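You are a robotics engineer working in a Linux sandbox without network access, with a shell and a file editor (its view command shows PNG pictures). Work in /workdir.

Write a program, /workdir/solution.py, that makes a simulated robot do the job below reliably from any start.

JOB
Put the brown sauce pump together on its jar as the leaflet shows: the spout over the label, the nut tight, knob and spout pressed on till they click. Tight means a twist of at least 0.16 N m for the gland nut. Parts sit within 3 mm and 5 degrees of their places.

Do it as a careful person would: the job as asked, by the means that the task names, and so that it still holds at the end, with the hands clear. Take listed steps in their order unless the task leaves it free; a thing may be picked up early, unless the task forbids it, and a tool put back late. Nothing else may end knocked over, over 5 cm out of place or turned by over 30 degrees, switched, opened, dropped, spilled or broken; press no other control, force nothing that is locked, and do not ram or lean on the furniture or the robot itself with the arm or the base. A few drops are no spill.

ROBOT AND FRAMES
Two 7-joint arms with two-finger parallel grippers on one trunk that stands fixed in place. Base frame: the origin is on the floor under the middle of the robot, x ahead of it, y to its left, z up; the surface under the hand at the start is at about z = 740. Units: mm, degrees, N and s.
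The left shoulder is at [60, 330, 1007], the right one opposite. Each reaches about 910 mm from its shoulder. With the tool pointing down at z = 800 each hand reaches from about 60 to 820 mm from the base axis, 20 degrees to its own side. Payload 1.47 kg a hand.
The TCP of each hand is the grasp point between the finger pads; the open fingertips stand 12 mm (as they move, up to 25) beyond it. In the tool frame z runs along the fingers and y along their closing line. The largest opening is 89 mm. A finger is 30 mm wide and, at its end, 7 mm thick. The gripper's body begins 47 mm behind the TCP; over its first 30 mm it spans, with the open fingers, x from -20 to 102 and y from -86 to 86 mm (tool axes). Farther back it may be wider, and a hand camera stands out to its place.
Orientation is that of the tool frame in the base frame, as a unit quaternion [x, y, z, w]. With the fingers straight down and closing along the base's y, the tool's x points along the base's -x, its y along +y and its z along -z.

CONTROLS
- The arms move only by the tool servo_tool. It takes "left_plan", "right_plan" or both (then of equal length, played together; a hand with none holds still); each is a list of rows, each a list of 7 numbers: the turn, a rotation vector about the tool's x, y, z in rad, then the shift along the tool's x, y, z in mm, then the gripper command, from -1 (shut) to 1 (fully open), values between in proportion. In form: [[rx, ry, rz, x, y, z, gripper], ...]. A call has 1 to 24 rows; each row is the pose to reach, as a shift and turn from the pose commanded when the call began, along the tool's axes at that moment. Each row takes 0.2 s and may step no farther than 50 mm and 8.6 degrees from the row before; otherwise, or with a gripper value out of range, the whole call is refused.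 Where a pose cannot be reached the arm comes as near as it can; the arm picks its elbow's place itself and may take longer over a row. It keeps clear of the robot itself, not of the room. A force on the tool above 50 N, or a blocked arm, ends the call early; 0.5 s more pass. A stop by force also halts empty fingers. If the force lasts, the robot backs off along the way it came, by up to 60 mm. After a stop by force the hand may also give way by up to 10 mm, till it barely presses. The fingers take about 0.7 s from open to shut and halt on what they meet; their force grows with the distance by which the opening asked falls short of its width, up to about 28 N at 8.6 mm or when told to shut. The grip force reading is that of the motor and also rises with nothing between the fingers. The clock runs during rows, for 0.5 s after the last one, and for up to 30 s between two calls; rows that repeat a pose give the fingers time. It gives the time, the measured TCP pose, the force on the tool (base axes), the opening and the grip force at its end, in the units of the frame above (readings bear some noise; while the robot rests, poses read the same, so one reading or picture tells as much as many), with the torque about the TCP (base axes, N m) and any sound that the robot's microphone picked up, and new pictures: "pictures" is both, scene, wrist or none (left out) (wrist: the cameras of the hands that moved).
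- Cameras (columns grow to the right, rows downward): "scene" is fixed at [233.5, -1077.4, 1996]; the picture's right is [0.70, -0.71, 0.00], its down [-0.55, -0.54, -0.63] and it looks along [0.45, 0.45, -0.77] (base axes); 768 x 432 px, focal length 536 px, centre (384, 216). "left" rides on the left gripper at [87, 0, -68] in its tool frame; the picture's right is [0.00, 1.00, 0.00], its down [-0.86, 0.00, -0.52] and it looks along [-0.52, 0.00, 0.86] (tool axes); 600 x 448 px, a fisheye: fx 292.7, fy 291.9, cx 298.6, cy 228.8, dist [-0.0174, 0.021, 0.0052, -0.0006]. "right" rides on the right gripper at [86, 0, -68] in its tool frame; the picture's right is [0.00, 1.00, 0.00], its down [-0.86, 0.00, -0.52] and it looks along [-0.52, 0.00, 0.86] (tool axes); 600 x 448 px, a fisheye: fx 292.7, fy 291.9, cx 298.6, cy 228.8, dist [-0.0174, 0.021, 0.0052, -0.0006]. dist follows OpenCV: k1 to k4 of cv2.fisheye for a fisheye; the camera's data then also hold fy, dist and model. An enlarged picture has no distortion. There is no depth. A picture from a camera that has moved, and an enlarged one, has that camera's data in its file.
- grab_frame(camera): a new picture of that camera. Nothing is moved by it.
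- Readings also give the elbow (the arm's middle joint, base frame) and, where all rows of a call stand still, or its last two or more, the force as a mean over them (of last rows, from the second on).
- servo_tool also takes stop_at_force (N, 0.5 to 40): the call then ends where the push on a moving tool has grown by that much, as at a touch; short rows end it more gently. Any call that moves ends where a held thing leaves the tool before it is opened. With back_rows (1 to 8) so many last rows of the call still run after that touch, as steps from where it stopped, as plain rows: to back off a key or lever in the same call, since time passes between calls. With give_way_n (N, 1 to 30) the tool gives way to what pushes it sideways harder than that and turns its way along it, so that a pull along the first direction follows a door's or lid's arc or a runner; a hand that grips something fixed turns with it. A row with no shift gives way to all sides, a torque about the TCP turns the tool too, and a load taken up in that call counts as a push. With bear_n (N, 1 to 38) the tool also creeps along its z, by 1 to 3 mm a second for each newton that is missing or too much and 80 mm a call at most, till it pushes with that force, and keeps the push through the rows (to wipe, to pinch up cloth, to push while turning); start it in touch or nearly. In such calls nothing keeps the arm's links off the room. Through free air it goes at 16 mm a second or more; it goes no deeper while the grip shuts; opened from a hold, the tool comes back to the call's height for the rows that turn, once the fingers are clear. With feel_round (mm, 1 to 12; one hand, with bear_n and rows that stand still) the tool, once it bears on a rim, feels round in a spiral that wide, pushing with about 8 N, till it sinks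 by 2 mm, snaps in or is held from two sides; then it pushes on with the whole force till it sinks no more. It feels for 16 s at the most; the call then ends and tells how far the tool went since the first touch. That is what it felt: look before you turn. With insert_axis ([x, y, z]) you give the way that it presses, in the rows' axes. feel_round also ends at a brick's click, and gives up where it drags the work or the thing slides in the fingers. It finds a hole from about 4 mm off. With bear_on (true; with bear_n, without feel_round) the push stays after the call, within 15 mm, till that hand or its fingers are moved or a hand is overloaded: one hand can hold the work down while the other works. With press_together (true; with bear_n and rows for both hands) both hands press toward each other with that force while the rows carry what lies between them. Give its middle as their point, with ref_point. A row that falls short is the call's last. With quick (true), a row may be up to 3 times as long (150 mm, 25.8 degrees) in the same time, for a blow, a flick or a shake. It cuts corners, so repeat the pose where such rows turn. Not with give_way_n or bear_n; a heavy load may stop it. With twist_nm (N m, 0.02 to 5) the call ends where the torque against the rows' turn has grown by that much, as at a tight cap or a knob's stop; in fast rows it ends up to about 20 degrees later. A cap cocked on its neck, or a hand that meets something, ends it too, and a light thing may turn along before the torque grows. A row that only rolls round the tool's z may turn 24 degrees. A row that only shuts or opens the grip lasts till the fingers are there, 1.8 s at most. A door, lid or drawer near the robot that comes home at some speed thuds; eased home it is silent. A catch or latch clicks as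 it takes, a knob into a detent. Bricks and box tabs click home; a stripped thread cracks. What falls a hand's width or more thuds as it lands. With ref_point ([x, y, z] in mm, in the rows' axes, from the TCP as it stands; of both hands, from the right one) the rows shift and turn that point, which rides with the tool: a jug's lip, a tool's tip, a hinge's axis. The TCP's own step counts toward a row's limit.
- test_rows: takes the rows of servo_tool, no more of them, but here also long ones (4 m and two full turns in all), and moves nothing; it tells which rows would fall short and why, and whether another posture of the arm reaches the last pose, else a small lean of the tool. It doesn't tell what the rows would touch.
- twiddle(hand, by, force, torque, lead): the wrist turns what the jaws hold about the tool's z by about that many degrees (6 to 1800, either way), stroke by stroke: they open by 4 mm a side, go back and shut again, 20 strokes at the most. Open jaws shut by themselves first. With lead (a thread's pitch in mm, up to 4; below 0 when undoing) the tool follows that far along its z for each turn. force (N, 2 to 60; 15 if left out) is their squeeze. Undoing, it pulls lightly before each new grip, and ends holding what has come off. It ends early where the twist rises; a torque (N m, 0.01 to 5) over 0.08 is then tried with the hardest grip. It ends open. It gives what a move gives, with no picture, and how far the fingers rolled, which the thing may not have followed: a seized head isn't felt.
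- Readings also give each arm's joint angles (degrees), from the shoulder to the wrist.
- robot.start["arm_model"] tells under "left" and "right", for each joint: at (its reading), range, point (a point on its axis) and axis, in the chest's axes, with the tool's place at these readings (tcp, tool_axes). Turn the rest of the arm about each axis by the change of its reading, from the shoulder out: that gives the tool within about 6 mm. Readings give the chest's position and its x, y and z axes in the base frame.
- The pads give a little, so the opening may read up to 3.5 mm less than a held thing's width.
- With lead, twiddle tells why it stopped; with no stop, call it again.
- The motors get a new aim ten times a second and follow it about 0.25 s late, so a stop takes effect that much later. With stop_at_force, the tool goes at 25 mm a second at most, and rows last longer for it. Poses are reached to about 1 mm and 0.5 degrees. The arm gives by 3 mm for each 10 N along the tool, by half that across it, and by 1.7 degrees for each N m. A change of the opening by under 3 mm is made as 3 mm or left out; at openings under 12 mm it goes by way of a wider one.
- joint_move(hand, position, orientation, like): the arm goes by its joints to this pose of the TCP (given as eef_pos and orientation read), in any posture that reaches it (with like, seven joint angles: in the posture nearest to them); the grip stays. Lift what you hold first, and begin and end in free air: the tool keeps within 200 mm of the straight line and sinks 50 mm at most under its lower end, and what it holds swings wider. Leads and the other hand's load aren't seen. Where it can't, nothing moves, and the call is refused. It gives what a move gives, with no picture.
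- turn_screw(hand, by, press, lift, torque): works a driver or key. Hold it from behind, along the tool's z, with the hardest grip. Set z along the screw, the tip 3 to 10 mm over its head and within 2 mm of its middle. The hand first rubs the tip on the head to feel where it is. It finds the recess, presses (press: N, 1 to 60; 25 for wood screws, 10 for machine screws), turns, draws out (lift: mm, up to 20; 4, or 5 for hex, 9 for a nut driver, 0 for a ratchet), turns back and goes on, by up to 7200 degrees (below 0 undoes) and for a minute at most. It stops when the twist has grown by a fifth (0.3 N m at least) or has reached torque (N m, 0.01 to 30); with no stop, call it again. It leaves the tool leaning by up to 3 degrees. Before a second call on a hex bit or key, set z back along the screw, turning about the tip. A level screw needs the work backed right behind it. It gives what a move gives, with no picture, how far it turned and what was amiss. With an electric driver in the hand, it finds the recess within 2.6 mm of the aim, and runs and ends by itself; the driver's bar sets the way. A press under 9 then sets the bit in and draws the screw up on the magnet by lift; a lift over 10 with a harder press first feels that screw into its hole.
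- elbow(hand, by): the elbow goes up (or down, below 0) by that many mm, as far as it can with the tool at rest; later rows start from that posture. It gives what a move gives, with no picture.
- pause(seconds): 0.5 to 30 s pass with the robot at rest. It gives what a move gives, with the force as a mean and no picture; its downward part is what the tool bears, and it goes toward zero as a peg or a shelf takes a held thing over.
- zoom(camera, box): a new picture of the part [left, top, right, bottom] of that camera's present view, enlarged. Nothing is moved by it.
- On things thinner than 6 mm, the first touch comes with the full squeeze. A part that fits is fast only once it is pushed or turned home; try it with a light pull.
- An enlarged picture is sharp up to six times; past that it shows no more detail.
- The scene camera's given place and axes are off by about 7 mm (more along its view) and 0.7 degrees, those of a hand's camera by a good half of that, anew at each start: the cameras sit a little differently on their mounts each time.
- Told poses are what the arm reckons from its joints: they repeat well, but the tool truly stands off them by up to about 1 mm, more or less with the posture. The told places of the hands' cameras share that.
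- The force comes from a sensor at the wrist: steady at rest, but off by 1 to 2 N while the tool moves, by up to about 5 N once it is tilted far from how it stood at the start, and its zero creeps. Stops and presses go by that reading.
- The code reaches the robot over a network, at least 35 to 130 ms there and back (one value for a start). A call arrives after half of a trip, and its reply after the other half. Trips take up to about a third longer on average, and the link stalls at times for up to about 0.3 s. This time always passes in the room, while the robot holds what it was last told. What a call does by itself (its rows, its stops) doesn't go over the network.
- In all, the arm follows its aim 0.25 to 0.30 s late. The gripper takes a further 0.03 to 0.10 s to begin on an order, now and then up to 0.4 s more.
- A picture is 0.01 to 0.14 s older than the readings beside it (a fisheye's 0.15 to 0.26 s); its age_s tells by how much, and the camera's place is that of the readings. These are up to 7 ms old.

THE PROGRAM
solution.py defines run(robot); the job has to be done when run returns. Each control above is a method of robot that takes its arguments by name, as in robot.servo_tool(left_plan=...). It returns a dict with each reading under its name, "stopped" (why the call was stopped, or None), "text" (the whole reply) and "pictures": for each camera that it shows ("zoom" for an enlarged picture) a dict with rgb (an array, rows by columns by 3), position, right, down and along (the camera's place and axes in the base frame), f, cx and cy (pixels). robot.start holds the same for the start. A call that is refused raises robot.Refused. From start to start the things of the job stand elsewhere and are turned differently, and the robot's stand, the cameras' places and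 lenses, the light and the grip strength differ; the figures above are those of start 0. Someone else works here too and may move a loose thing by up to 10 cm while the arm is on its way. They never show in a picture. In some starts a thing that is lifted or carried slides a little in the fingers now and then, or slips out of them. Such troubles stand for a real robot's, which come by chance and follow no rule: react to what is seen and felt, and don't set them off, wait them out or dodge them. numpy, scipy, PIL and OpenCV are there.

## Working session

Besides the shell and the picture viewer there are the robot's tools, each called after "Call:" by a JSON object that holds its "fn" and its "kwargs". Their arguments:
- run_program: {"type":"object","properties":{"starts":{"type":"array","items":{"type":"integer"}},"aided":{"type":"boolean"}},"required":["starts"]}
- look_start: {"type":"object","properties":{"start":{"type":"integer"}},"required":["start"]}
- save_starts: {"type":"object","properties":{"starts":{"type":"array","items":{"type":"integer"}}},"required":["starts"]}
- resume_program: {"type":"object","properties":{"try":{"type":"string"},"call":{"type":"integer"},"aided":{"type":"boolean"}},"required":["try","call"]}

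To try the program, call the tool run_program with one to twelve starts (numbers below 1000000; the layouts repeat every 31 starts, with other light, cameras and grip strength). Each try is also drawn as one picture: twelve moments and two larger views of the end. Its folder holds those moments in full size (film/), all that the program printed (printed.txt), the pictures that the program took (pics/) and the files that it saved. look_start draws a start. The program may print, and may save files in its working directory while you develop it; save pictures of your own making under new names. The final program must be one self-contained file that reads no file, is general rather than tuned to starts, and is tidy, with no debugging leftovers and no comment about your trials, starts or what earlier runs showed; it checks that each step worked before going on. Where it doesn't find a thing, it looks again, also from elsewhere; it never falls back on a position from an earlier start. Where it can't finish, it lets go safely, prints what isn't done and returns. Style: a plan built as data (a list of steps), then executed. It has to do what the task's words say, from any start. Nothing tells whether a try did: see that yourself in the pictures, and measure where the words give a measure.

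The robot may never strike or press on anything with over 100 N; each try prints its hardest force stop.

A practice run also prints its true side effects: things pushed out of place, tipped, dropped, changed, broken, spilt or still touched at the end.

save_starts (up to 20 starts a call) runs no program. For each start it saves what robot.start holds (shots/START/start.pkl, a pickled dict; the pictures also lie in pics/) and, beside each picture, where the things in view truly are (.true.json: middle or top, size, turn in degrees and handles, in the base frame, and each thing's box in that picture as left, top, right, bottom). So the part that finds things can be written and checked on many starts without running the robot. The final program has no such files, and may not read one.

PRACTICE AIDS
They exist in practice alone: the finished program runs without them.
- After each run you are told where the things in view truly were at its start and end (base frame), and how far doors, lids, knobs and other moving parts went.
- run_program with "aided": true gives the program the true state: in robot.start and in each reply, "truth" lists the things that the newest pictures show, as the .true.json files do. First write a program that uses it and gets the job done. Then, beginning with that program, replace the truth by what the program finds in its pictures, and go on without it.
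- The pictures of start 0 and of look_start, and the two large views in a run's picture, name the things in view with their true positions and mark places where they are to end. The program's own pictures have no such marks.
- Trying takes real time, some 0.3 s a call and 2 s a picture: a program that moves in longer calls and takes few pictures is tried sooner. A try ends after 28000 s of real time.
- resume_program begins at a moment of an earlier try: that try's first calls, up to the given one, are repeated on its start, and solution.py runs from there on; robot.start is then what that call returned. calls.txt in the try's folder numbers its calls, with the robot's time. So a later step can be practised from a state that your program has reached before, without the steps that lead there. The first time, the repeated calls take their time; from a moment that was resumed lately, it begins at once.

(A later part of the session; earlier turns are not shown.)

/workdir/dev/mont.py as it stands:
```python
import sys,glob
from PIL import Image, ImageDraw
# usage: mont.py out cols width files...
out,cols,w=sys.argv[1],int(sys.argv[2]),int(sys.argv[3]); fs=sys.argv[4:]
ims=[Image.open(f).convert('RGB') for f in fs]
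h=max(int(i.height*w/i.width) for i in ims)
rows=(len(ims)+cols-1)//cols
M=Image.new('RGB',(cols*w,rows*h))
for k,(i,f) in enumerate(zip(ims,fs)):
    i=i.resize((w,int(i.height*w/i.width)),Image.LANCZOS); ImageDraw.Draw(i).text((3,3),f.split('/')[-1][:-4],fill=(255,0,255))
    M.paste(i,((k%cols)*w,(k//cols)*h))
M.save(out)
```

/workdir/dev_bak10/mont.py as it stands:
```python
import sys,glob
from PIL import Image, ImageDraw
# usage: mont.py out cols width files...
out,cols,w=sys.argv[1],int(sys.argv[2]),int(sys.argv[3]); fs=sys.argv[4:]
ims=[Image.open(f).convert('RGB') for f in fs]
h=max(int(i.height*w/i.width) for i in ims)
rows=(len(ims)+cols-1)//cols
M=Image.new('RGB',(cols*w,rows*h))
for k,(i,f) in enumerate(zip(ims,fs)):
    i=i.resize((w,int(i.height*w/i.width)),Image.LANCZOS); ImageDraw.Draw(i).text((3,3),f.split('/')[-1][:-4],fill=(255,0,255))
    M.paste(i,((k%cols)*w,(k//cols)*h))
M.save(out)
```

```bash
cd /workdir && cat dev/b_hand.py dev/c_things.py
```

```text
# ---------------------------------------------------------------- hands

class Setback(Exception):
    """Something has not worked out; the step may be tried again."""


class Hand:
    """One arm with its gripper and camera."""

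    FULL_OPENING = 89.0
    CARRYING_STEP = 10.0  # mm a row
    LEANS = (-28, 75)     # how far it may lean close above the table
    POSTURE = [20, -20, -15, 120, -5, 78, -150]
    GIVE = np.array([0.15, 0.15, 0.3])  # mm for each N, along the tool's axes

    def __init__(self, robot, name):
        self.robot, self.name = robot, name
        self.side = 1 if name == "left" else -1
        self.shoulder = np.array([60.0, 330.0 * self.side, 1007.0])
        self.doubt = np.array([1, 1, 4, 0.5, 0.5, 0])  # what a fit has to allow for till the camera's mount is measured
        self.lens, self.cast = robot.start["pictures"][name], 1.0
        self.part = self.hold = None  # what it holds, and that thing's pose in the tool's frame
        self.ready = False            # whether that thing can be fitted as it is held
        self.clicked = False          # whether a click has been heard since it took that thing
        self.twisted = False          # whether the arm has crept into an awkward posture
        self.read(robot.start, 1.0)
        self.opening = self.FULL_OPENING if self.width > 85 else 0.0 if self.squeeze > 10 else self.width
        axes = np.stack([self.lens[k] for k in ("right", "down", "along")], 1)
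        self.mount = self.pose.inverse() * Pose(self.lens["position"], Rotation.from_matrix(axes).as_matrix())

    def read(self, reply, trust):
        """Takes a reply's readings, and draws the reckoned commanded pose toward them by the share trust."""
        self.clicked |= any("snap" in line or "click" in line for line in reply["text"].splitlines() if "heard" in line)
        orientation = Rotation.from_quat(reply[self.name + "_orientation"])
        self.pose = Pose(reply[self.name + "_eef_pos"], orientation.as_matrix())
        self.force = np.array(reply[self.name + "_force"], float)
        self.twisted |= abs(reply[self.name + "_joint angles"][2]) > 45
        self.width, self.squeeze = reply[self.name + "_grip_width"], reply[self.name + "_grip_force"]
        unloaded = self.pose * Pose(-self.GIVE * (self.force @ self.pose.R))
        aim = getattr(self, "aim", unloaded)
        self.aim = aim.nudged(aim.step_to(unloaded) * (trust if aim.distance(unloaded) < 2.5 else 1.0))
        return reply

    def bearing(self, point):
        """The direction of a point from the shoulder."""
        return np.degrees(np.arctan2(point[1] - self.shoulder[1], point[0] - self.shoulder[0]))

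    def easy_yaw(self, point):
        """A yaw that the wrist reaches over a point, with the camera on the robot's side of it."""
        return self.side * max(20.0, self.side * self.bearing(point) + 25.0)

    def above(self, point, height):
        return pointing_down([*point[:2], height], self.easy_yaw(point))

    def winding(self, pose):
        """How far the wrist is turned from the middle of its range at a pose."""
        return wrap(pose.yaw - self.bearing(pose.p) - 168.0 * self.side)

    def yaw_of(self, pose):
        """A pose's yaw, counted through the range that the wrist turns in."""
        return self.winding(pose) + self.bearing(pose.p) + 168.0 * self.side

    def reach_left(self, pose):
        """How much farther from the shoulder the tool could stand."""
        wrist = pose([0, 0, -247]) - self.shoulder
        return 76.0 + np.sqrt(max(645.0 ** 2 - wrist[2] ** 2, 0.0)) - np.hypot(*wrist[:2])

    def within_reach(self, pose):
        return pose.shifted(unit((self.shoulder - pose.p) * [1, 1, 0]) * max(0.0, 12.0 - self.reach_left(pose)))

    def raised(self, pose, height):
        """The pose at this height or above, drawn in as far as the reach asks for."""
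        return self.within_reach(pose.shifted(UP * max(height - pose.p[2], 0)))

    def outline(self, opening):
        """Points on the fingers, their links, the camera and the wrist, in the tool's frame."""
        tip = fingertip(opening)
        fingers = [(x, side * (opening / 2 + y), z) for x in (-15, 0, 15) for side in (1, -1)
                   for y, z in ((0, tip), (7, tip), (15, tip - 10), (22, -8), (41, -47))]
        body = [(x, y, z) for y in (-25, 0, 25)
                for x, z in ((-20, -47), (20, -47), (60, -47), (102, -50), (110, -80), (-52, -78), (-52, -112))]
        return np.vstack([fingers, body, *(ring(48, z) for z in range(-110, -300, -35))])

    @property
    def points(self):
        """Points on the hand and on what it holds, in the tool's frame."""
        return np.vstack([self.outline(self.part.width), self.hold(self.part.points)]) if self.part else self.outline(0)

    def hang(self, pose):
        """How far the hand and what it holds reach below the TCP at a pose."""
        return -(self.points @ pose.R[2]).min()

    @property
    def emptied(self):
        """Whether the fingers have closed farther than the held thing allows."""
        return bool(self.part) and self.width < self.part.width - 4

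    def suits(self, part, hold):
        """Whether a part that is held so could be fitted. Held by its side, the spout suits one arm only."""
        return part is not SPOUT or self.side * hold.R[2, 0] > -0.5

    def play(self, poses, **options):
        """Sends poses as rows, with the present opening."""
        grip = float(np.clip(2 * self.opening / self.FULL_OPENING - 1, -1, 1))
        for first in range(0, len(poses), 24):
            steps = [self.aim.inverse() * pose for pose in poses[first:first + 24]]
            rows = [[*Rotation.from_matrix(s.R).as_rotvec().tolist(), *s.p.tolist(), grip] for s in steps]
            reply = self.robot.servo_tool(**{self.name + "_plan": rows}, **options)
            self.aim = poses[first + len(rows) - 1]
            self.read(reply, 1.0 if reply["stopped"] or "bear_n" in options or "give_way_n" in options else 0.35)
            if reply["stopped"]:
                break
            if "out of reach" in reply["text"] and self.aim.distance(poses[first + len(rows) - 1]) > 1:
                self.twisted = True
                raise Setback(f"the {self.name} arm does not reach that far")
        return reply

    def line(self, start, end, step, swing):
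        """The poses along a straight line, turning the way that the wrist's range allows."""
        spin = self.yaw_of(end) - self.yaw_of(start)
        lean = Rotation.from_matrix((turn([0, 0, spin]) @ start.R).T @ end.R).as_rotvec(degrees=True)
        count = int(max(np.linalg.norm(end.p - start.p) / step, (abs(spin) + np.linalg.norm(lean)) / swing)) + 1
        return [Pose(start.p + (end.p - start.p) * t, turn([0, 0, spin * t]) @ start.R @ turn(lean * t))
                for t in np.arange(1, count + 1) / count]

    def move(self, *targets, step=40.0, swing=7.5, **options):
        """Goes through the targets; True if it got there. A stop that the options don't ask for is a setback."""
        if self.part:
            step, swing = min(step, self.CARRYING_STEP), min(swing, 5.0)
        poses = [pose for a, b in zip((self.aim, *targets), targets) for pose in self.line(a, b, step, swing)]
        stopped = self.play(poses, **options)["stopped"]
        if self.emptied:
            raise Setback(f"the {self.part.name} has slipped out of the fingers")
        if stopped and not options:
            raise Setback(f"the {self.name} arm was stopped: {stopped}")
        return not stopped

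    def shift(self, by, **options):
        return self.move(self.aim.shifted(by), **options)

    def settle(self, target, tolerance=0.35):
        """Goes to a pose and corrects till the readings agree with it."""
        self.move(target, step=10)
        for _ in range(6):
            if apart(self.pose.p, target.p) < tolerance:
                break
            self.move(target)

    def unwind(self, target):
        """Goes to a pose by the joints, into the posture from which the wrist turns freely."""
        self.read(self.robot.joint_move(hand=self.name, position=target.p.tolist(), like=self.POSTURE,
                                        orientation=Rotation.from_matrix(target.R).as_quat().tolist()), 1.0)
        self.twisted = False

    def open_to(self, opening):
        self.opening = opening
        return self.play([self.aim])

    def rest(self, seconds=0.5):
        return self.read(self.robot.pause(seconds=seconds), 0.0)

    def look(self, point=None, radius=None):
        """A picture at rest: the whole view, or enlarged to show a ball of this radius round the point."""
        self.rest()
        if point is None:
            picture = self.robot.grab_frame(camera=self.name)["pictures"][self.name]
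        else:
            seen = (self.pose * self.mount).inverse()(point)
            half = int(np.clip(radius * self.lens["f"] / np.linalg.norm(seen), 50, 150))
            size = np.array(self.lens["rgb"].shape[1::-1])
            u, v = np.clip(project(self.lens, seen), half, size - half).astype(int).tolist()
            box = [u - half, v - half, u + half, v + half]
            picture = self.robot.zoom(camera=self.name, box=box)["pictures"]["zoom"]
        return View(picture, self.pose, self.mount, self.width, self.cast)


# ---------------------------------------------------------------- the things of the job

TABLE = 740.0
FALLEN = 28.0  # a thing that tilts more than this no longer stands


@dataclass(frozen=True, eq=False)
class Thing:
    """A thing in its own frame: the origin is under its middle, and z is up as the leaflet shows it."""

    name: str
    shapes: tuple
    radius: float
    height: float
    colour: tuple = None        # its colour ...
    patch: np.ndarray = None    # ... at these points where it stands
    flank: np.ndarray = None    # ... and at these where it has fallen over
    period: float = 0.0         # the turn after which it looks the same; 0 if it is round
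    wobble: float = 0.0         # how far it may lean where it is kept, in degrees
    support: float = 0.6        # the share of its edges that a true sighting shows ...
    glimpse: float = 0.52       # ... and the share that is enough where it has fallen
    width: float = 0.0          # the opening at which it is held
    tips: tuple = (0, 0, 0)     # where the fingertips come to
    rocks: tuple = (0, 0)       # how far it may tip between the fingers, sideways and forward, in degrees
    soft: bool = False
    rests: tuple = (0,)         # the tilts at which it can come to rest
    waist: float = 0.0          # the height at which it is taken when it has fallen over
    holes: tuple = ()           # a board's holes and pegs

    @property
    def opening(self):
        """How far the fingers open to take it and to let it go."""
        return max(2 * self.radius if self.soft else self.width, 12) + 16

    @cached_property
    def points(self):
        """Points all over it."""
        eyes = 900 * np.vstack([np.eye(3), -np.eye(3)]) + 5
        return np.vstack([[0, 0, 0]] + [tuple(shape.edges(eye, 5.0))[0] for shape in self.shapes for eye in eyes])

    @cached_property
    def marks(self):
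        """The points at which a picture of it shows corners."""
        if not isinstance(self.shapes[0], Block):
            return self.points
        beyond = np.abs(self.points[1:, :2]) > self.shapes[0].core[:2] + 0.1
        return np.vstack([self.points[1:][beyond[:, 0] == beyond[:, 1]], *(ring(8, 0) + hole for hole in self.holes)])

    @cached_property
    def middle(self):
        return (self.points.min(0) + self.points.max(0)) / 2

    @cached_property
    def size(self):
        """The radius of the ball round its middle that holds it."""
        return np.linalg.norm(self.points - self.middle, axis=1).max()

    def gap(self, points):
        """How far points, given in its frame, lie from it."""
        if isinstance(self.shapes[0], Block):
            level = self.shapes[0].outside(points)
        else:
            level = np.hypot(*(points - self.middle).T[:2]) - self.radius
        return np.maximum(level, np.abs(points[:, 2] - self.height / 2) - self.height / 2)

    def coloured_at(self, pose):
        """The points that show its colour in a pose, if there are any."""
        return self.patch if pose.tilt < FALLEN else self.flank

    def belied(self, pose, view):
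        """Whether a view lacks its colour where a pose would put it. Things without a flank vary too much."""
        points = self.coloured_at(pose)
        if self.flank is None or points is None:
            return False
        return view.sample(view.likeness(self.colour), view.pixels(pose(points))).mean() < 0.1

    def mismatch(self, one, other):
        """How far its foot or its top moves between two poses."""
        ends = [[0, 0, 0], [0, 0, self.height]]
        return np.linalg.norm(one(ends) - other(ends), axis=1).max()

    def resting(self, point, tilt):
        """The poses in which it rests at a tilt, with its middle over a point of a level surface."""
        tilted = Pose(R=turn([0, tilt, 0]))
        pose = tilted.shifted(point - [*tilted(self.middle)[:2], tilted(self.points)[:, 2].min()])
        count = int(np.clip(1.1 * self.size, 24, 60)) if tilt % 180 or self.period else 1
        return pose.turned(np.arange(count) * 360 / count, self.middle)


SPOUT_PATH = (
    (0, 0, 27.6),
    *((0, 13.6 * (np.cos(a) - 1), 57.4 + 13.6 * np.sin(a)) for a in np.radians([0, 22, 45, 68, 90])),
    *((0, -49.9 - 14.2 * np.sin(a), 56.8 + 14.2 * np.cos(a)) for a in np.radians([0, 23, 47, 70])),
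    (0, -68, 48.5))

PEG_BOARD = Thing(
    "peg board", (Block(110, 140, 9, 0, 20),),
    radius=178, height=20, colour=(92, 117, 134), patch=ring(95, 20), period=180,
    holes=((55, 0, 20), (55, 0, 35), (55, 90, 20), (-55, 101, 20)))
DRYING_BOARD = Thing(
    "drying board", (Block(110, 140, 9, 0, 20),),
    radius=178, height=20, colour=(92, 117, 136), patch=ring(95, 20), period=180,
    holes=((50, -90, 20), (-50, -100, 20)))
JAR = Thing(
    "jar", (Block(52.5, 67.5, 8.5, 1, 95, 4.8),),
    radius=86, height=95, colour=(184, 167, 129), patch=ring(35, 94), period=180, support=0.45, width=5)
LID = Thing(
    "lid", (Block(54, 69, 9, 8.4, 11.2),
            Turned((16, 11.2), (19.7, 11.2), (18.8, 28), (16, 28), at=(0, 22, 0)),
            Turned((6, 11.2), (10.3, 11.2), (10.3, 23.8), (6, 23.8), at=(0, -40, 0))),
    radius=88, height=28, colour=(152, 144, 125), patch=ring(48, 11.2), period=360, support=0.5,
    width=40, tips=(0, 22, 14), rocks=(0, 1))
SEAL = Thing(
    "seal", (Turned((13.4, 0), (15.5, 0), (15.5, 8.4), (18.6, 8.4), (18.6, 10.5), (13.4, 10.5)),),
    radius=18.6, height=10.5, colour=(165, 66, 50), patch=ring(16, 10.5), flank=ring(16, 5), support=0.75,
    glimpse=0.58, width=10.5, tips=(0, 0, 4), soft=True, rests=(0, 70, 180), waist=5)
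BARREL = Thing(
    "barrel", (Turned((4, 0), (11.2, 0), (12.7, 2), (12.7, 100.3), (18.1, 100.3), (18.1, 103.1), (12.7, 103.1),
                      (12.7, 115), (9.6, 115), (9.6, 4)),),
    radius=18.1, height=115, colour=(16, 15, 12), patch=ring(4, 115), support=0.55,
    width=25, tips=(0, 0, 104.8), rocks=(0, 1), rests=(0, 87), waist=60)
BALL = Thing(
    "ball", (Sphere(7),),
    radius=7, height=14, colour=(110, 98, 80), patch=ring(2.5, 13), flank=ring(2.5, 13), support=0.65,
    glimpse=0.6, width=14, tips=(0, 0, 3.5))
SPRING = Thing(
    "spring", (Turned((7.3, 1.8), (8.8, 1.8), (8.8, 59), (7.3, 59)),),
    radius=9, height=60, support=0.65,
    glimpse=0.36, width=18, tips=(0, 0, 41), rocks=(0, 1), rests=(0, 90), waist=30)
PLUNGER = Thing(
    "plunger", (Turned((0, 0), (9.05, 0), (9.05, 13.2), (5, 13.2), (5, 97.4), (3.8, 99), (0, 99)),),
    radius=9, height=99, colour=(238, 235, 208), flank=ring(5, 6.5), wobble=2.0, support=0.65,
    width=10, tips=(0, 0, 78), rocks=(0, 1), rests=(0, 93), waist=55)
GUIDE = Thing(
    "rod guide", (Turned((5.55, 0), (9.1, 0), (9.1, 7.2), (12.85, 7.2), (12.85, 15.55), (5.55, 15.55)),),
    radius=12.85, height=15.55, colour=(238, 235, 208), patch=ring(9, 15.55), flank=ring(8, 11), support=0.75,
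    glimpse=0.7, width=25.6, tips=(0, 0, 8), rests=(0, 62, 90, 180), waist=11)
NUT = Thing(
    "gland nut", (Turned((20, 0), (24.8, 0), (24.8, 37), (24.2, 37), (24.2, 40), (6, 40), (6, 36), (20, 36),
                         plain=(3,)),),
    radius=25, height=40, colour=(54, 52, 46), patch=ring(16, 40),
    width=49.4, tips=(0, 0, 24), rests=(0, 90, 180), waist=20)
KNOB = Thing(
    "knob", (Turned((5, 0), (11, 0), (11, 12), (18.95, 15), (18.95, 22.8), (17, 25.6), (10, 27.5), (0, 28), (0, 15)),),
    radius=19, height=28, colour=(112, 67, 43), patch=ring(10, 27), flank=ring(10, 18), support=0.75,
    glimpse=0.66, width=37.8, tips=(0, 0, 13), rocks=(3, 1.5), rests=(0, 62, 90, 180), waist=18.5)
SPOUT = Thing(
    "spout", (Turned((0, 0), (5.6, 0), (5.6, 10.4), (9.5, 10.4), (9.5, 26.6), (5, 27.6), (0, 27.6), plain=(5,)),
              Pipe(5, *SPOUT_PATH)),
    radius=45, height=76, period=360, wobble=2.0, support=0.65,
    width=10, tips=(0, -3, 54), rocks=(0, 1), rests=(-96, 96), waist=46)

# Where the boards' pegs and holes hold the parts, in the boards' frames.
HOMES = {
    LID: (DRYING_BOARD, Pose([20, 45, 20])),
    BALL: (DRYING_BOARD, Pose([50, -90, 27])),
    SEAL: (PEG_BOARD, Pose([-70, -100, 20])),
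    GUIDE: (PEG_BOARD, Pose([0, -100, 20])),
    KNOB: (PEG_BOARD, Pose([68, -95, 20])),
    NUT: (PEG_BOARD, Pose([-50, -25, 20])),
    SPRING: (PEG_BOARD, Pose([55, 0, 20])),
    PLUNGER: (PEG_BOARD, Pose([55, 90, 6])),
    SPOUT: (PEG_BOARD, Pose([-55, 101, 11.5], turn([9, 0, 0]))),
}
```

```bash
cd /workdir && cat dev/mk.py; ls dev; echo; cat dev/e19.py; ls runs/067_start13012; ls runs/067_start13012/film; sed -n '560,700p' runs/067_start13012/calls.txt | awk '{printf "%s:%s:%s ", $1,$2,$4}'
```

```text
"""mk.py [final] [upto=N] [resume=runs/xxx/stateNN.pkl] [attempts=N] [keep=0]"""
import sys,pickle
a=dict(x.split('=') if '=' in x else (x,'1') for x in sys.argv[1:]); D='/workdir/dev/'
s=''.join(open(D+f).read() for f in('a_vision.py','b_hand.py','c_things.py','d_job.py'))
if 'final' not in a:
    res=None
    if 'resume' in a:
        res=pickle.load(open(a['resume'],'rb')); res['step']=int(a['resume'][-6:-4]); print('resume at call',res['call'])
        conv=lambda v:{k:conv(x) for k,x in v.items()} if isinstance(v,dict) else [conv(x) for x in v] if isinstance(v,list) else v.tolist() if hasattr(v,'tolist') else v
        res=conv(res)
    s+=open(D+'dbg.py').read()+f"\nKEEP={a.get('keep',1)}; UPTO={a.get('upto',0)}; RESUME={res!r}\n"+(f"ATTEMPTS={a['attempts']}\n" if 'attempts' in a else '')+open(D+'z_dev.py').read()
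    if 'tail' in a: s+='\n'+open(D+a['tail']).read()
open('/workdir/solution.py','w').write(s); compile(s,'solution.py','exec')
a_vision.py
a_vision_old.py
b_hand.py
c1.py
c2.py
c3.py
c_things.py
d_job.py
dbg.py
e1.py
e10.py
e11.py
e12.py
e13.py
e14.py
e15.py
e16.py
e17.py
e18.py
e19.py
e19a.py
e2.py
e20.py
e21.py
e3.py
e30.py
e31.py
e32.py
e33.py
e4.py
e5.py
e6.py
e7.py
e8.py
e9.py
ed.py
lib.py
lib0.py
lib1.py
mL.pkl
mR.pkl
mk.py
mk.sh
mkres.py
mont.py
p2.py
p3.py
p4.py
p5.py
p6.py
p7.py
parts0.py
parts1.py
q1.py
q10.py
q11.py
q12.py
q13.py
q14.py
q15.py
q16.py
q17.py
q18.py
q19.py
q2.py
q20.py
q21.py
q3.py
q4.py
q5.py
q6.py
q7.py
q8.py
q9.py
r1.py
r2.py
rect.py
s1.py
s2.py
shapefit.py
show.sh
sm.py
t1.py
t2.py
t3.py
t4.py
t5.py
t5b.py
t6.py
t7.py
t8.py
t9.py
v1.py
v2.py
z_dev.py

DROPS={}
_play=Hand.play
def play(s,poses,**o):
    if not DROPS:
        rng=np.random.default_rng(int(s.robot.start['pictures']['scene']['rgb'].sum())+SALT); DROPS['x']=0
        for t in ALL[1:11]:
            d=rng.uniform(25,430); u=rng.uniform()
            if u<SHARE.get(KEY[t.name],SHARE.get('*',0)): DROPS[t.name]=d
        log('DROPS',DROPS)
    n=s.part.name if s.part else None
    if n in DROPS and not o:
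        for i,(a,b) in enumerate(zip([s.aim]+poses,poses)):
            DROPS[n]-=np.linalg.norm(a.p-b.p)
            if DROPS[n]<0:
                del DROPS[n]; k=max(0,i-10)
                if k: _play(s,poses[:k])
                steps=[s.aim.inverse()*p for p in poses[k:i+3]]; g=2*(s.part.opening)/89-1
                rows=[[*Rotation.from_matrix(q.R).as_rotvec().tolist(),*q.p.tolist(),-1 if j+k<i else g] for j,q in enumerate(steps)]
                s.read(s.robot.servo_tool(**{s.name+'_plan':rows}),1.0); s.opening=s.part.opening; _play(s,[s.aim]); s.opening=0
                log('!! DROPPED',n,(s.pose*s.hold).p); return _play(s,[s.aim])
    return _play(s,poses,**o)
Hand.play=play
calls.txt
film
film.png
pics
printed.txt
solution.py
00_0s.png
01_57s.png
02_105s.png
03_174s.png
04_278s.png
05_436s.png
06_668s.png
07_872s.png
08_1090s.png
09_1345s.png
10_1657s.png
11_1943s.png
560:1029.2:zoom 561:1040.3:servo_tool 562:1041.4:pause 563:1041.5:zoom 564:1044.3:servo_tool 565:1045.5:pause 566:1045.6:zoom 567:1048.7:servo_tool 568:1049.8:pause 569:1049.9:zoom 570:1051.6:servo_tool 571:1052.7:pause 572:1052.8:zoom 573:1064.0:servo_tool 574:1065.1:pause 575:1065.2:zoom 576:1067.3:servo_tool 577:1068.4:pause 578:1068.5:zoom 579:1072.0:servo_tool 580:1073.1:pause 581:1073.2:zoom 582:1075.4:servo_tool 583:1076.5:pause 584:1076.7:zoom 585:1090.0:servo_tool 586:1091.1:pause 587:1091.2:zoom 588:1093.3:servo_tool 589:1094.5:pause 590:1094.6:zoom 591:1097.7:servo_tool 592:1098.8:pause 593:1098.9:zoom 594:1100.7:servo_tool 595:1101.8:pause 596:1102.0:zoom 597:1118.2:servo_tool 598:1121.4:servo_tool 599:1122.6:pause 600:1122.7:zoom 601:1125.1:servo_tool 602:1126.4:pause 603:1126.5:zoom 604:1129.9:servo_tool 605:1131.0:pause 606:1131.1:zoom 607:1133.0:servo_tool 608:1134.1:pause 609:1134.2:zoom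 610:1142.7:servo_tool 611:1143.8:pause 612:1144.0:zoom 613:1146.0:servo_tool 614:1147.2:pause 615:1147.3:zoom 616:1150.3:servo_tool 617:1151.5:pause 618:1151.6:zoom 619:1153.3:servo_tool 620:1154.4:pause 621:1154.5:zoom 622:1170.3:servo_tool 623:1171.9:servo_tool 624:1173.0:pause 625:1173.1:zoom 626:1175.6:servo_tool 627:1176.7:pause 628:1176.8:zoom 629:1179.9:servo_tool 630:1181.0:pause 631:1181.1:zoom 632:1182.8:servo_tool 633:1183.9:pause 634:1184.0:zoom 635:1193.3:servo_tool 636:1198.8:servo_tool 637:1200.0:servo_tool 638:1201.2:pause 639:1201.3:zoom 640:1203.2:servo_tool 641:1204.3:pause 642:1204.4:zoom 643:1207.5:servo_tool 644:1208.6:pause 645:1208.7:zoom 646:1210.8:servo_tool 647:1211.9:pause 648:1212.0:zoom 649:1226.6:servo_tool 650:1230.9:servo_tool 651:1231.7:joint_move 652:1237.2:servo_tool 653:1238.2:servo_tool 654:1239.3:pause 655:1239.5:zoom 656:1241.1:servo_tool 657:1242.2:pause 658:1242.4:zoom 659:1245.6:servo_tool 660:1246.8:pause 661:1246.9:zoom 662:1249.0:servo_tool 663:1250.1:pause 664:1250.2:zoom 665:1261.1:pause 666:1263.2:pause 667:1268.7:servo_tool 668:1272.9:servo_tool 669:1273.8:joint_move 670:1276.8:servo_tool 671:1277.9:pause 672:1278.0:grab_frame 673:1281.5:servo_tool 674:1283.9:servo_tool 675:1285.0:pause 676:1285.2:grab_frame 677:1289.5:servo_tool 678:1290.6:pause 679:1290.7:zoom 680:1293.3:servo_tool 681:1294.4:pause 682:1294.5:grab_frame 683:1298.1:servo_tool 684:1299.2:pause 685:1299.3:grab_frame 686:1303.7:servo_tool 687:1304.8:pause 688:1305.0:grab_frame 689:1310.1:servo_tool 690:1311.3:pause 691:1311.4:grab_frame 692:1317.1:servo_tool 693:1320.0:servo_tool 694:1321.1:pause 695:1321.2:grab_frame 696:1326.2:servo_tool 697:1328.6:servo_tool 698:1329.7:pause 699:1329.8:grab_frame 700:1334.1:servo_tool 
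```

```bash
cd /workdir && sed -n '440,562p' runs/067_start13012/calls.txt | awk '{printf "%s:%s:%s ", $1,$2,$4}'; echo; cat dev/z_dev.py; cat dev/e19a.py; python3 dev/mont.py /tmp/m2.png 2 900 runs/067_start13012/film/06_668s.png runs/067_start13012/film/07_872s.png runs/067_start13012/film/08_1090s.png runs/067_start13012/film/11_1943s.png
```

```text
440:759.6:zoom 441:763.2:servo_tool 442:764.4:pause 443:764.5:zoom 444:767.0:servo_tool 445:768.1:pause 446:768.3:zoom 447:784.5:servo_tool 448:787.1:servo_tool 449:789.8:servo_tool 450:790.6:servo_tool 451:791.4:servo_tool 452:792.3:servo_tool 453:793.1:servo_tool 454:794.0:servo_tool 455:794.8:servo_tool 456:795.6:servo_tool 457:797.4:servo_tool 458:802.9:servo_tool 459:808.3:servo_tool 460:809.6:servo_tool 461:815.0:servo_tool 462:820.4:servo_tool 463:821.3:servo_tool 464:825.1:servo_tool 465:826.8:servo_tool 466:827.9:servo_tool 467:829.3:servo_tool 468:834.8:servo_tool 469:836.0:servo_tool 470:842.2:joint_move 471:845.9:servo_tool 472:847.0:pause 473:847.1:grab_frame 474:850.8:servo_tool 475:853.5:servo_tool 476:854.7:pause 477:854.8:grab_frame 478:859.0:servo_tool 479:860.1:pause 480:860.3:zoom 481:863.2:servo_tool 482:864.3:pause 483:864.4:zoom 484:866.9:servo_tool 485:868.0:pause 486:868.1:zoom 487:872.0:servo_tool 488:873.1:pause 489:873.2:zoom 490:875.7:servo_tool 491:876.8:pause 492:876.9:zoom 493:897.4:servo_tool 494:899.5:servo_tool 495:902.2:servo_tool 496:903.0:servo_tool 497:903.8:servo_tool 498:905.6:servo_tool 499:911.0:servo_tool 500:912.3:servo_tool 501:916.1:servo_tool 502:916.9:servo_tool 503:919.0:pause 504:921.1:pause 505:926.5:servo_tool 506:929.0:servo_tool 507:930.0:joint_move 508:932.9:servo_tool 509:934.0:pause 510:934.1:grab_frame 511:937.8:servo_tool 512:940.8:servo_tool 513:941.9:pause 514:942.0:grab_frame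 515:946.1:servo_tool 516:947.2:pause 517:947.3:zoom 518:950.0:servo_tool 519:951.1:pause 520:951.2:grab_frame 521:954.2:servo_tool 522:955.3:pause 523:955.5:grab_frame 524:959.3:servo_tool 525:960.4:pause 526:960.5:grab_frame 527:964.8:servo_tool 528:965.9:pause 529:966.0:grab_frame 530:971.0:servo_tool 531:973.8:servo_tool 532:974.9:pause 533:975.0:grab_frame 534:980.2:servo_tool 535:983.0:servo_tool 536:984.2:pause 537:984.3:grab_frame 538:988.8:servo_tool 539:992.4:servo_tool 540:993.5:pause 541:993.6:grab_frame 542:999.2:servo_tool 543:1000.3:pause 544:1000.5:grab_frame 545:1005.5:servo_tool 546:1006.6:pause 547:1006.7:grab_frame 548:1011.5:servo_tool 549:1015.7:servo_tool 550:1016.8:pause 551:1016.9:zoom 552:1020.0:servo_tool 553:1021.1:pause 554:1021.2:zoom 555:1024.7:servo_tool 556:1025.8:pause 557:1025.9:zoom 558:1027.9:servo_tool 559:1029.1:pause 560:1029.2:zoom 561:1040.3:servo_tool 562:1041.4:pause 


# ================= dev layer
import pickle, sys, time as _time, traceback
np.set_printoptions(suppress=True,precision=1,linewidth=200)
LOG=open('log.txt','w',buffering=1); ST=dict(n=0,t=0,T={},T0={},calls=0,step='',robot=None)
def log(*a): print(f"[{ST['t']:.0f} #{ST['calls']}]",*a,file=LOG)
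KEY={'jar':'jar','lid':'lid','seal':'seal','barrel':'barrel','ball':'ball','spring':'spring','plunger':'plunger','rod guide':'guide','gland nut':'nut','knob':'knob','spout':'spout','peg board':'peg','drying board':'drying'}
def key(n): w=n.split(); return w[-2] if w[-1]=='board' else w[-1]
def tdesc(t): return f"{t['centre'][:2]} z{t['foot_top_z']} yaw {t['yaw']} tilt {t['tilt']}"
class Spy:
    def __init__(s,r): s.r=r; s.start=r.start; s.Refused=r.Refused; s.take(r.start)
    def take(s,rep):
        ST['t']=rep.get('time',ST['t'])
        if 'truth' in rep: ST['T']={key(t['name']):t for t in rep['truth']}
    def __getattr__(s,name):
        def f(**k):
            rep=getattr(s.r,name)(**k); ST['calls']+=1; s.take(rep)
            ex=[l[:200] for l in rep['text'].split('\n') if l.strip() and not l.startswith(('left_','right_','time','chest','picture','stopped in row','stops so far')) and 'joints allow' not in l and name not in('zoom','grab_frame','pause')]
            opts={a:b for a,b in k.items() if 'plan' not in a and a not in('camera','box','seconds','like','orientation')}
            h='left' if 'left_plan' in k or k.get('hand')=='left' else 'right'
            if ex or (rep.get('stopped') and 'stop_at_force' not in opts) or (opts and 'stop_at_force' not in opts): log('     .',name,opts,'p',rep[h+'_eef_pos'],'F',rep[h+'_force'],'Tz',rep[h+'_wrist_torque'][2],'w',rep[h+'_grip_width'],'|',(rep.get('stopped') or '')[:110],ex)
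            elif rep.get('stopped'): log('     . touch',rep[h+'_eef_pos'],'F',rep[h+'_force'],'' if 'as much as was asked' in rep['stopped'] else rep['stopped'])
            return rep
        return f
ALL=[JAR,LID,SEAL,BARREL,BALL,SPRING,PLUNGER,GUIDE,NUT,KNOB,SPOUT,PEG_BOARD,DRYING_BOARD]
_fit=fit_edges
def fit_edges(shapes,start,views,slack,reach=2.0,screens=(),**k):
    f=_fit(shapes,start,views,slack,reach,screens,**k); th=[t for t in ALL if t.shapes is shapes]; n=KEY[th[0].name] if th else '?'
    v=views[0]; held=not v.tool.p.any(); caller=sys._getframe(1).f_code.co_name
    if caller.startswith('<'): caller=sys._getframe(2).f_code.co_name
    if caller=='plainest': caller=sys._getframe(3).f_code.co_name
    if not hasattr(v,'num'):
        ST['n']+=1; v.num=ST['n']; v.best=-1
        if KEEP: pickle.dump(([(w.lens,vars(w.tool),vars(w.mount),w.width) for w in views],n,vars(start),[([KEY[t.name] for t in ALL if t.shapes is sh][0],vars(p)) for sh,p in screens],ST['T']),open(f'v{v.num:03d}_{n}_{caller}.pkl','wb'))
    if f.support<=v.best and caller in('see_held','see_built','plainest'): return f
    if f.support>v.best:
        v.best=f.support; cv2.imwrite(f'v{v.num:03d}_{n}_{caller}.jpg',overlay(v,[(shapes,f.pose)],600,screens)[:,:,::-1])
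    d=f.pose.p-start.p; rv=Rotation.from_matrix(f.pose.R@start.R.T).as_rotvec(degrees=True); t=ST['T'].get(n)
    log(f'   v{v.num} {caller} {n} sup {f.support:.2f} n {f.count} p',f.pose.p,'yaw %.1f'%f.pose.yaw,'d',d,rv,'TRUE '+tdesc(t) if t else '')
    return f
_sweep=sweep
def sweep(thing,view,rest,radius,*a,**k):
    if len(rest)>40 and radius==20 or sys._getframe(1).f_code.co_name=='examine': return _sweep(thing,view,rest,radius,*a,**k)
    t=_time.process_time(); r=_sweep(thing,view,rest,radius,*a,**k)
    if radius>30 or not r or r[0][0]<0.25:
        tt=ST['T'].get(KEY[thing.name]); log('   sweep',thing.name,radius,'%.1fs'%(_time.process_time()-t),[('%.2f'%s,p.p.round().tolist(),round(p.yaw)) for s,p in r],'TRUE '+tdesc(tt) if tt else '')
    return r
def spy(cls,name,after=None):
    f=getattr(cls,name)
    def g(s,*a,**k):
        r=f(s,*a,**k); log('  ',name,after(s,r,*a) if after else r); return r
    setattr(cls,name,g)
spy(Job,'enter',lambda s,r,h,m,d:f'probe {r} mouth {m} foot {(h.pose*h.hold).p} F {h.force}')
spy(Job,'close_on',lambda s,r,h,t,g,*a:f'{h.name} {t.name} w {h.width} yaw {h.yaw_of(g):.0f} lean {180-g.tilt:.0f} reach {h.reach_left(g):.0f} err {h.pose.p-g.p} F {h.force}')
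spy(Hand,'open_to',lambda s,r,w:f'{w:.0f} -> w {s.width} sq {s.squeeze} p {s.pose.p} F {s.force}')
spy(Job,'shows_label'); spy(Job,'press_home',lambda s,r,h,*a:f'{h.clicked} F {h.force} foot {(h.pose*h.hold).p if h.part else h.pose.p}')
spy(Job,'slide_jar',lambda s,r,route,spins:f'{[p.p for p in route]} {spins}')
_lg=Job.let_go
def _let_go(s,h,*a): log('   let_go foot',(h.pose*h.hold).p,'F',h.force); return _lg(s,h,*a)
Job.let_go=_let_go
def world(robot,job):
    T={}
    for cam in ('scene',):
        robot.grab_frame(camera=cam); T.update(ST['T'])
    for n,t in T.items():
        o=ST['T0'].get(n)
        if o and (np.abs(np.array(o['centre'])-t['centre']).max()>2.5 or abs(o['tilt']-t['tilt'])>3): log('  WORLD',n,tdesc(o),'->',tdesc(t))
        ST['T0'][n]=t
_run=run
def run(robot):
    aided='truth' in robot.start; robot=Spy(robot)
    for k,(title,action,*args) in enumerate(PLAN):
        def wrapped(job,*a,title=title,action=action):
            log('==',title)
            try: action(job,*a)
            except Setback as e: log('!! SETBACK',e); raise
            except Exception: log(traceback.format_exc()); raise
            finally:
                if aided: world(robot,job)
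            if not (job.left.part or job.right.part):
                pickle.dump(dict(poses={t.name:vars(p) for t,p in job.poses.items()},built=[t.name for t in job.built],mounts=[vars(job.left.mount),vars(job.right.mount)],call=ST['calls']),open(f'state{[s[0] for s in PLAN0].index(title):02d}.pkl','wb'))
        PLAN[k]=(title,wrapped,*args)
    if RESUME:
        st=RESUME; by={t.name:t for t in ALL}; init=Job.__init__
        robot.start['pictures']={k:robot.r.grab_frame(camera=k)['pictures'][k] for k in('left','right')}
        def new(s,r):
            init(s,r); s.poses={by[n]:Pose(**p) for n,p in st['poses'].items()}; s.built=[by[n] for n in st['built']]; s.left.mount,s.right.mount=[Pose(**m) for m in st['mounts']]; s.left.doubt=s.right.doubt=np.zeros(6); s.area=Area(*(s.poses[DRYING_BOARD].p[[0,0,1]]+[-430,175,-880]))
        Job.__init__=new; del PLAN[:st['step']+1]
    if UPTO: del PLAN[[s[0] for s in PLAN].index(PLAN0[UPTO][0])+1:]
    _run(robot)
    log('END')
PLAN0=list(PLAN)
def pd(p): return f'{p.p} tilt {p.tilt:.0f} yaw {p.yaw:.0f}'
def tr(part): t=ST['T'].get(KEY[part.name]); return f"TRUE {t['centre']} tilt {t['tilt']}" if t else 'TRUE ?'
spy(Job,'leads',lambda s,r,v,part:f'{part.name} eye {v.eye.round()} '+' '.join(f'{m:.2f}{p.round()}' for m,p in r)+tr(part))
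spy(Job,'side_grip',lambda s,r,part:f'{r[0].name} yaw {r[0].yaw_of(r[1]):.0f} hold {(r[1].inverse()*s.poses[part])([0,0,part.waist])} lean {np.degrees(np.arctan2(r[1].R[2,0],-r[1].R[2,2])):.0f} -> {s.righting_lean(r[0],part,r[1],r[1].inverse()*s.poses[part]):.0f}')
_ex=Job.examine
def _examine(s,part,point,expected,**kw):
    global fit_edges
    loud=fit_edges; fits=[]
    def quiet(sh,st,views,*a,**k):
        f=_fit(sh,st,views,*a,**k)
        if len(views)==4: fits.append((f,views))
        return f
    fit_edges=quiet; t=_time.process_time()
    try: r=_ex(s,part,point,expected,**kw)
    finally: fit_edges=loud
    ST['n']+=1
    if fits:
        f,views=([x for x in fits if x[0].pose is r] or [max(fits,key=lambda x:x[0].support)])[0]
        tile(f"v{ST['n']:03d}_{KEY[part.name]}_examine.jpg",[overlay(v,[(part.shapes,f.pose)],400) for v in(views[0],views[3])],2)
        pickle.dump(([(w.lens,vars(w.tool),vars(w.mount),w.width) for w in views],KEY[part.name],vars(Pose(point)),{t.name:vars(p) for t,p in s.poses.items()},[t.name for t in s.built],ST['T']),open(f"x{ST['n']:03d}_{KEY[part.name]}.pkl",'wb'))
    log(f"   examine v{ST['n']} {part.name} at {point.round()} ->",f"{'OK' if r else 'none'} {f.pose(part.middle)} tilt {f.pose.tilt:.0f} sup {f.support:.2f} n {f.count}" if fits else 'nothing',tr(part),'%.0fs'%(_time.process_time()-t))
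    return r
Job.examine=_examine
_ld=Job.leads
def _leads(s,v,part):
    global sweep
    loud=sweep; sweep=_sweep
    try: r=_ld(s,v,part)
    finally: sweep=loud
    ST['n']+=1; im=v.rgb.copy()
    for m,p in r: cv2.circle(im,tuple(v.pixels(p).astype(int).tolist()),int(4+20*m),(255,0,255),1)
    cv2.imwrite(f"v{ST['n']:03d}_{KEY[part.name]}_leads.jpg",im[:,:,::-1]); return r
Job.leads=_leads

_br=View.brightness
def _brightness(s,p):
    r=_br(s,p); ST.setdefault('B',[]).append(int(r)); return r
View.brightness=_brightness
spy(Job,'lies_in_barrel',lambda s,r,h,part:f"{part.name} {r} {ST['B'][-4:]}")
spy(Job,'obstructed',lambda s,r,h,part,g:f"{r} ease {s.ease(h,part,g):.0f}")
spy(Job,'shove',lambda s,r,part:f"{part.name} -> {s.astray[part]} balked {len(s.balked)}")
STATES={1329.1: {'poses': {'drying board': {'p': [609.543807200274, 399.7041711720986, 740.0], 'R': [[-0.003496475161500459, 0.9999938873120401, 0.0], [-0.9999938873120401, -0.003496475161500459, 0.0], [0.0, 0.0, 1.0]]}, 'peg board': {'p': [578.4873207218441, -95.32293373791794, 740.0], 'R': [[0.03201054931073164, 0.9994875310542022, 0.0], [-0.9994875310542024, 0.03201054931073164, 0.0], [0.0, 0.0, 0.9999999999999998]]}, 'jar': {'p': [386.1027732250279, 105.8298739606839, 740.0119838187065], 'R': [[0.015189011725429429, 0.9998846403074757, 0.0], [-0.9998846403074698, 0.01518901172542932, 0.0], [0.0, 0.0, 0.999999999999999]]}, 'barrel': {'p': [407.0340979214707, 107.14878087824631, 758.0620156328454], 'R': [[-0.0027668065691265724, 0.9999961723833816, 0.0], [-0.9999961723833758, -0.002766806569126582, 0.0], [0.0, 0.0, 0.999999999999999]]}, 'lid': {'p': [385.5846786822222, 105.99305222688388, 827.2811032719179], 'R': [[-0.002766806569126577, 0.9999961723833791, 0.0], [-0.9999961723833789, -0.0027668065691265776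, 0.0], [0.0, 0.0, 0.9999999999999999]]}, 'ball': {'p': [407.3719234428043, 106.75374399140935, 762.0313139376175], 'R': [[-0.0027668065691265724, 0.9999961723833816, 0.0], [-0.9999961723833758, -0.002766806569126582, 0.0], [0.0, 0.0, 0.999999999999999]]}, 'seal': {'p': [407.7542065512742, 105.76072754603938, 847.5360028593757], 'R': [[-0.0027668065691265698, 0.9999961723833818, 0.0], [-0.9999961723833759, -0.00276680656912658, 0.0], [0.0, 0.0, 0.999999999999999]]}, 'rod guide': {'p': [407.249362372068, 107.41317961761017, 865.8499259852979], 'R': [[-0.0027668065691265724, 0.9999961723833816, 0.0], [-0.9999961723833758, -0.002766806569126582, 0.0], [0.0, 0.0, 0.999999999999999]]}, 'knob': {'p': [407.5417812595438, 106.36574745796497, 911.365505402646], 'R': [[-0.00277078757718665, 0.9999886392992006, 0.0038786606889519787], [-0.9999940544289905, -0.0027627988584073924, -0.0020635040902101717], [-0.0020527646880340086, -0.0038843551595980855, 0.9999903489244921]]}, 'gland nut': {'p': [407.5718596114673, 106.0844028726432, 847.2313320700191], 'R': [[-0.002766806569126576, 0.9999961723833792, 0.0], [-0.9999961723833785, -0.0027668065691265776, 0.0], [0.0, 0.0, 0.9999999999999999]]}, 'spring': {'p': [407.22239979804743, 107.16491988626802, 764.3458429887135], 'R': [[-0.0027668065691265724, 0.9999961723833816, 0.0], [-0.9999961723833758, -0.002766806569126582, 0.0], [0.0, 0.0, 0.999999999999999]]}, 'plunger': {'p': [407.00979633473395, 106.9222361124297, 824.3620156328453], 'R': [[-0.00277078757718665, 0.9999886392992006, 0.0038786606889519787], [-0.9999940544289905, -0.0027627988584073924, -0.0020635040902101717], [-0.0020527646880340086, -0.0038843551595980855, 0.9999903489244921]]}, 'spout': {'p': [677.6749811462281, -37.11805404955294, 751.4999999999997], 'R': [[0.03201054931073161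, 0.987182180992455, -0.1563542972348451], [-0.999487531054202, 0.03161644633025535, -0.005007553157068232], [0.0, 0.1564344650402306, 0.9876883405951362]]}}, 'built': ['jar', 'lid', 'seal', 'barrel', 'ball', 'spring', 'plunger', 'rod guide', 'gland nut', 'knob'], 'mounts': [{'p': [86.09854962972359, -3.7180894905692212, -65.58570832587512], 'R': [[0.006462351535983066, -0.861374885993309, -0.5079286798288116], [0.9999736972404318, 0.007239194544866146, 0.000445970451231996], [0.003292846781611511, -0.5079182019206987, 0.8613990116767709]]}, {'p': [87.34272216517026, -3.0910363313724414, -69.11249129954007], 'R': [[-0.002672308347196586, -0.8559092371631116, -0.5171191705080734], [0.9999701706456439, -0.006034704482721564, 0.004820804987557834], [-0.007246832895779074, -0.5170908624996834, 0.8558998325343414]]}], 'call': 736, 'step': 13, 'at': (277, 142, 748)}}
_run2=run
def run(robot):
    global RESUME
    RESUME=STATES[min(STATES,key=lambda t:abs(t-robot.start['time']))]
    _run2(robot)
_loc=Job.locate
def locate(s,part):
    if not ST.get('once'): ST['once']=1; s.astray[part]=np.array(RESUME['at'],float) if RESUME['at'] else s.seat(part)(part.middle)
    return _loc(s,part)
Job.locate=locate
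```

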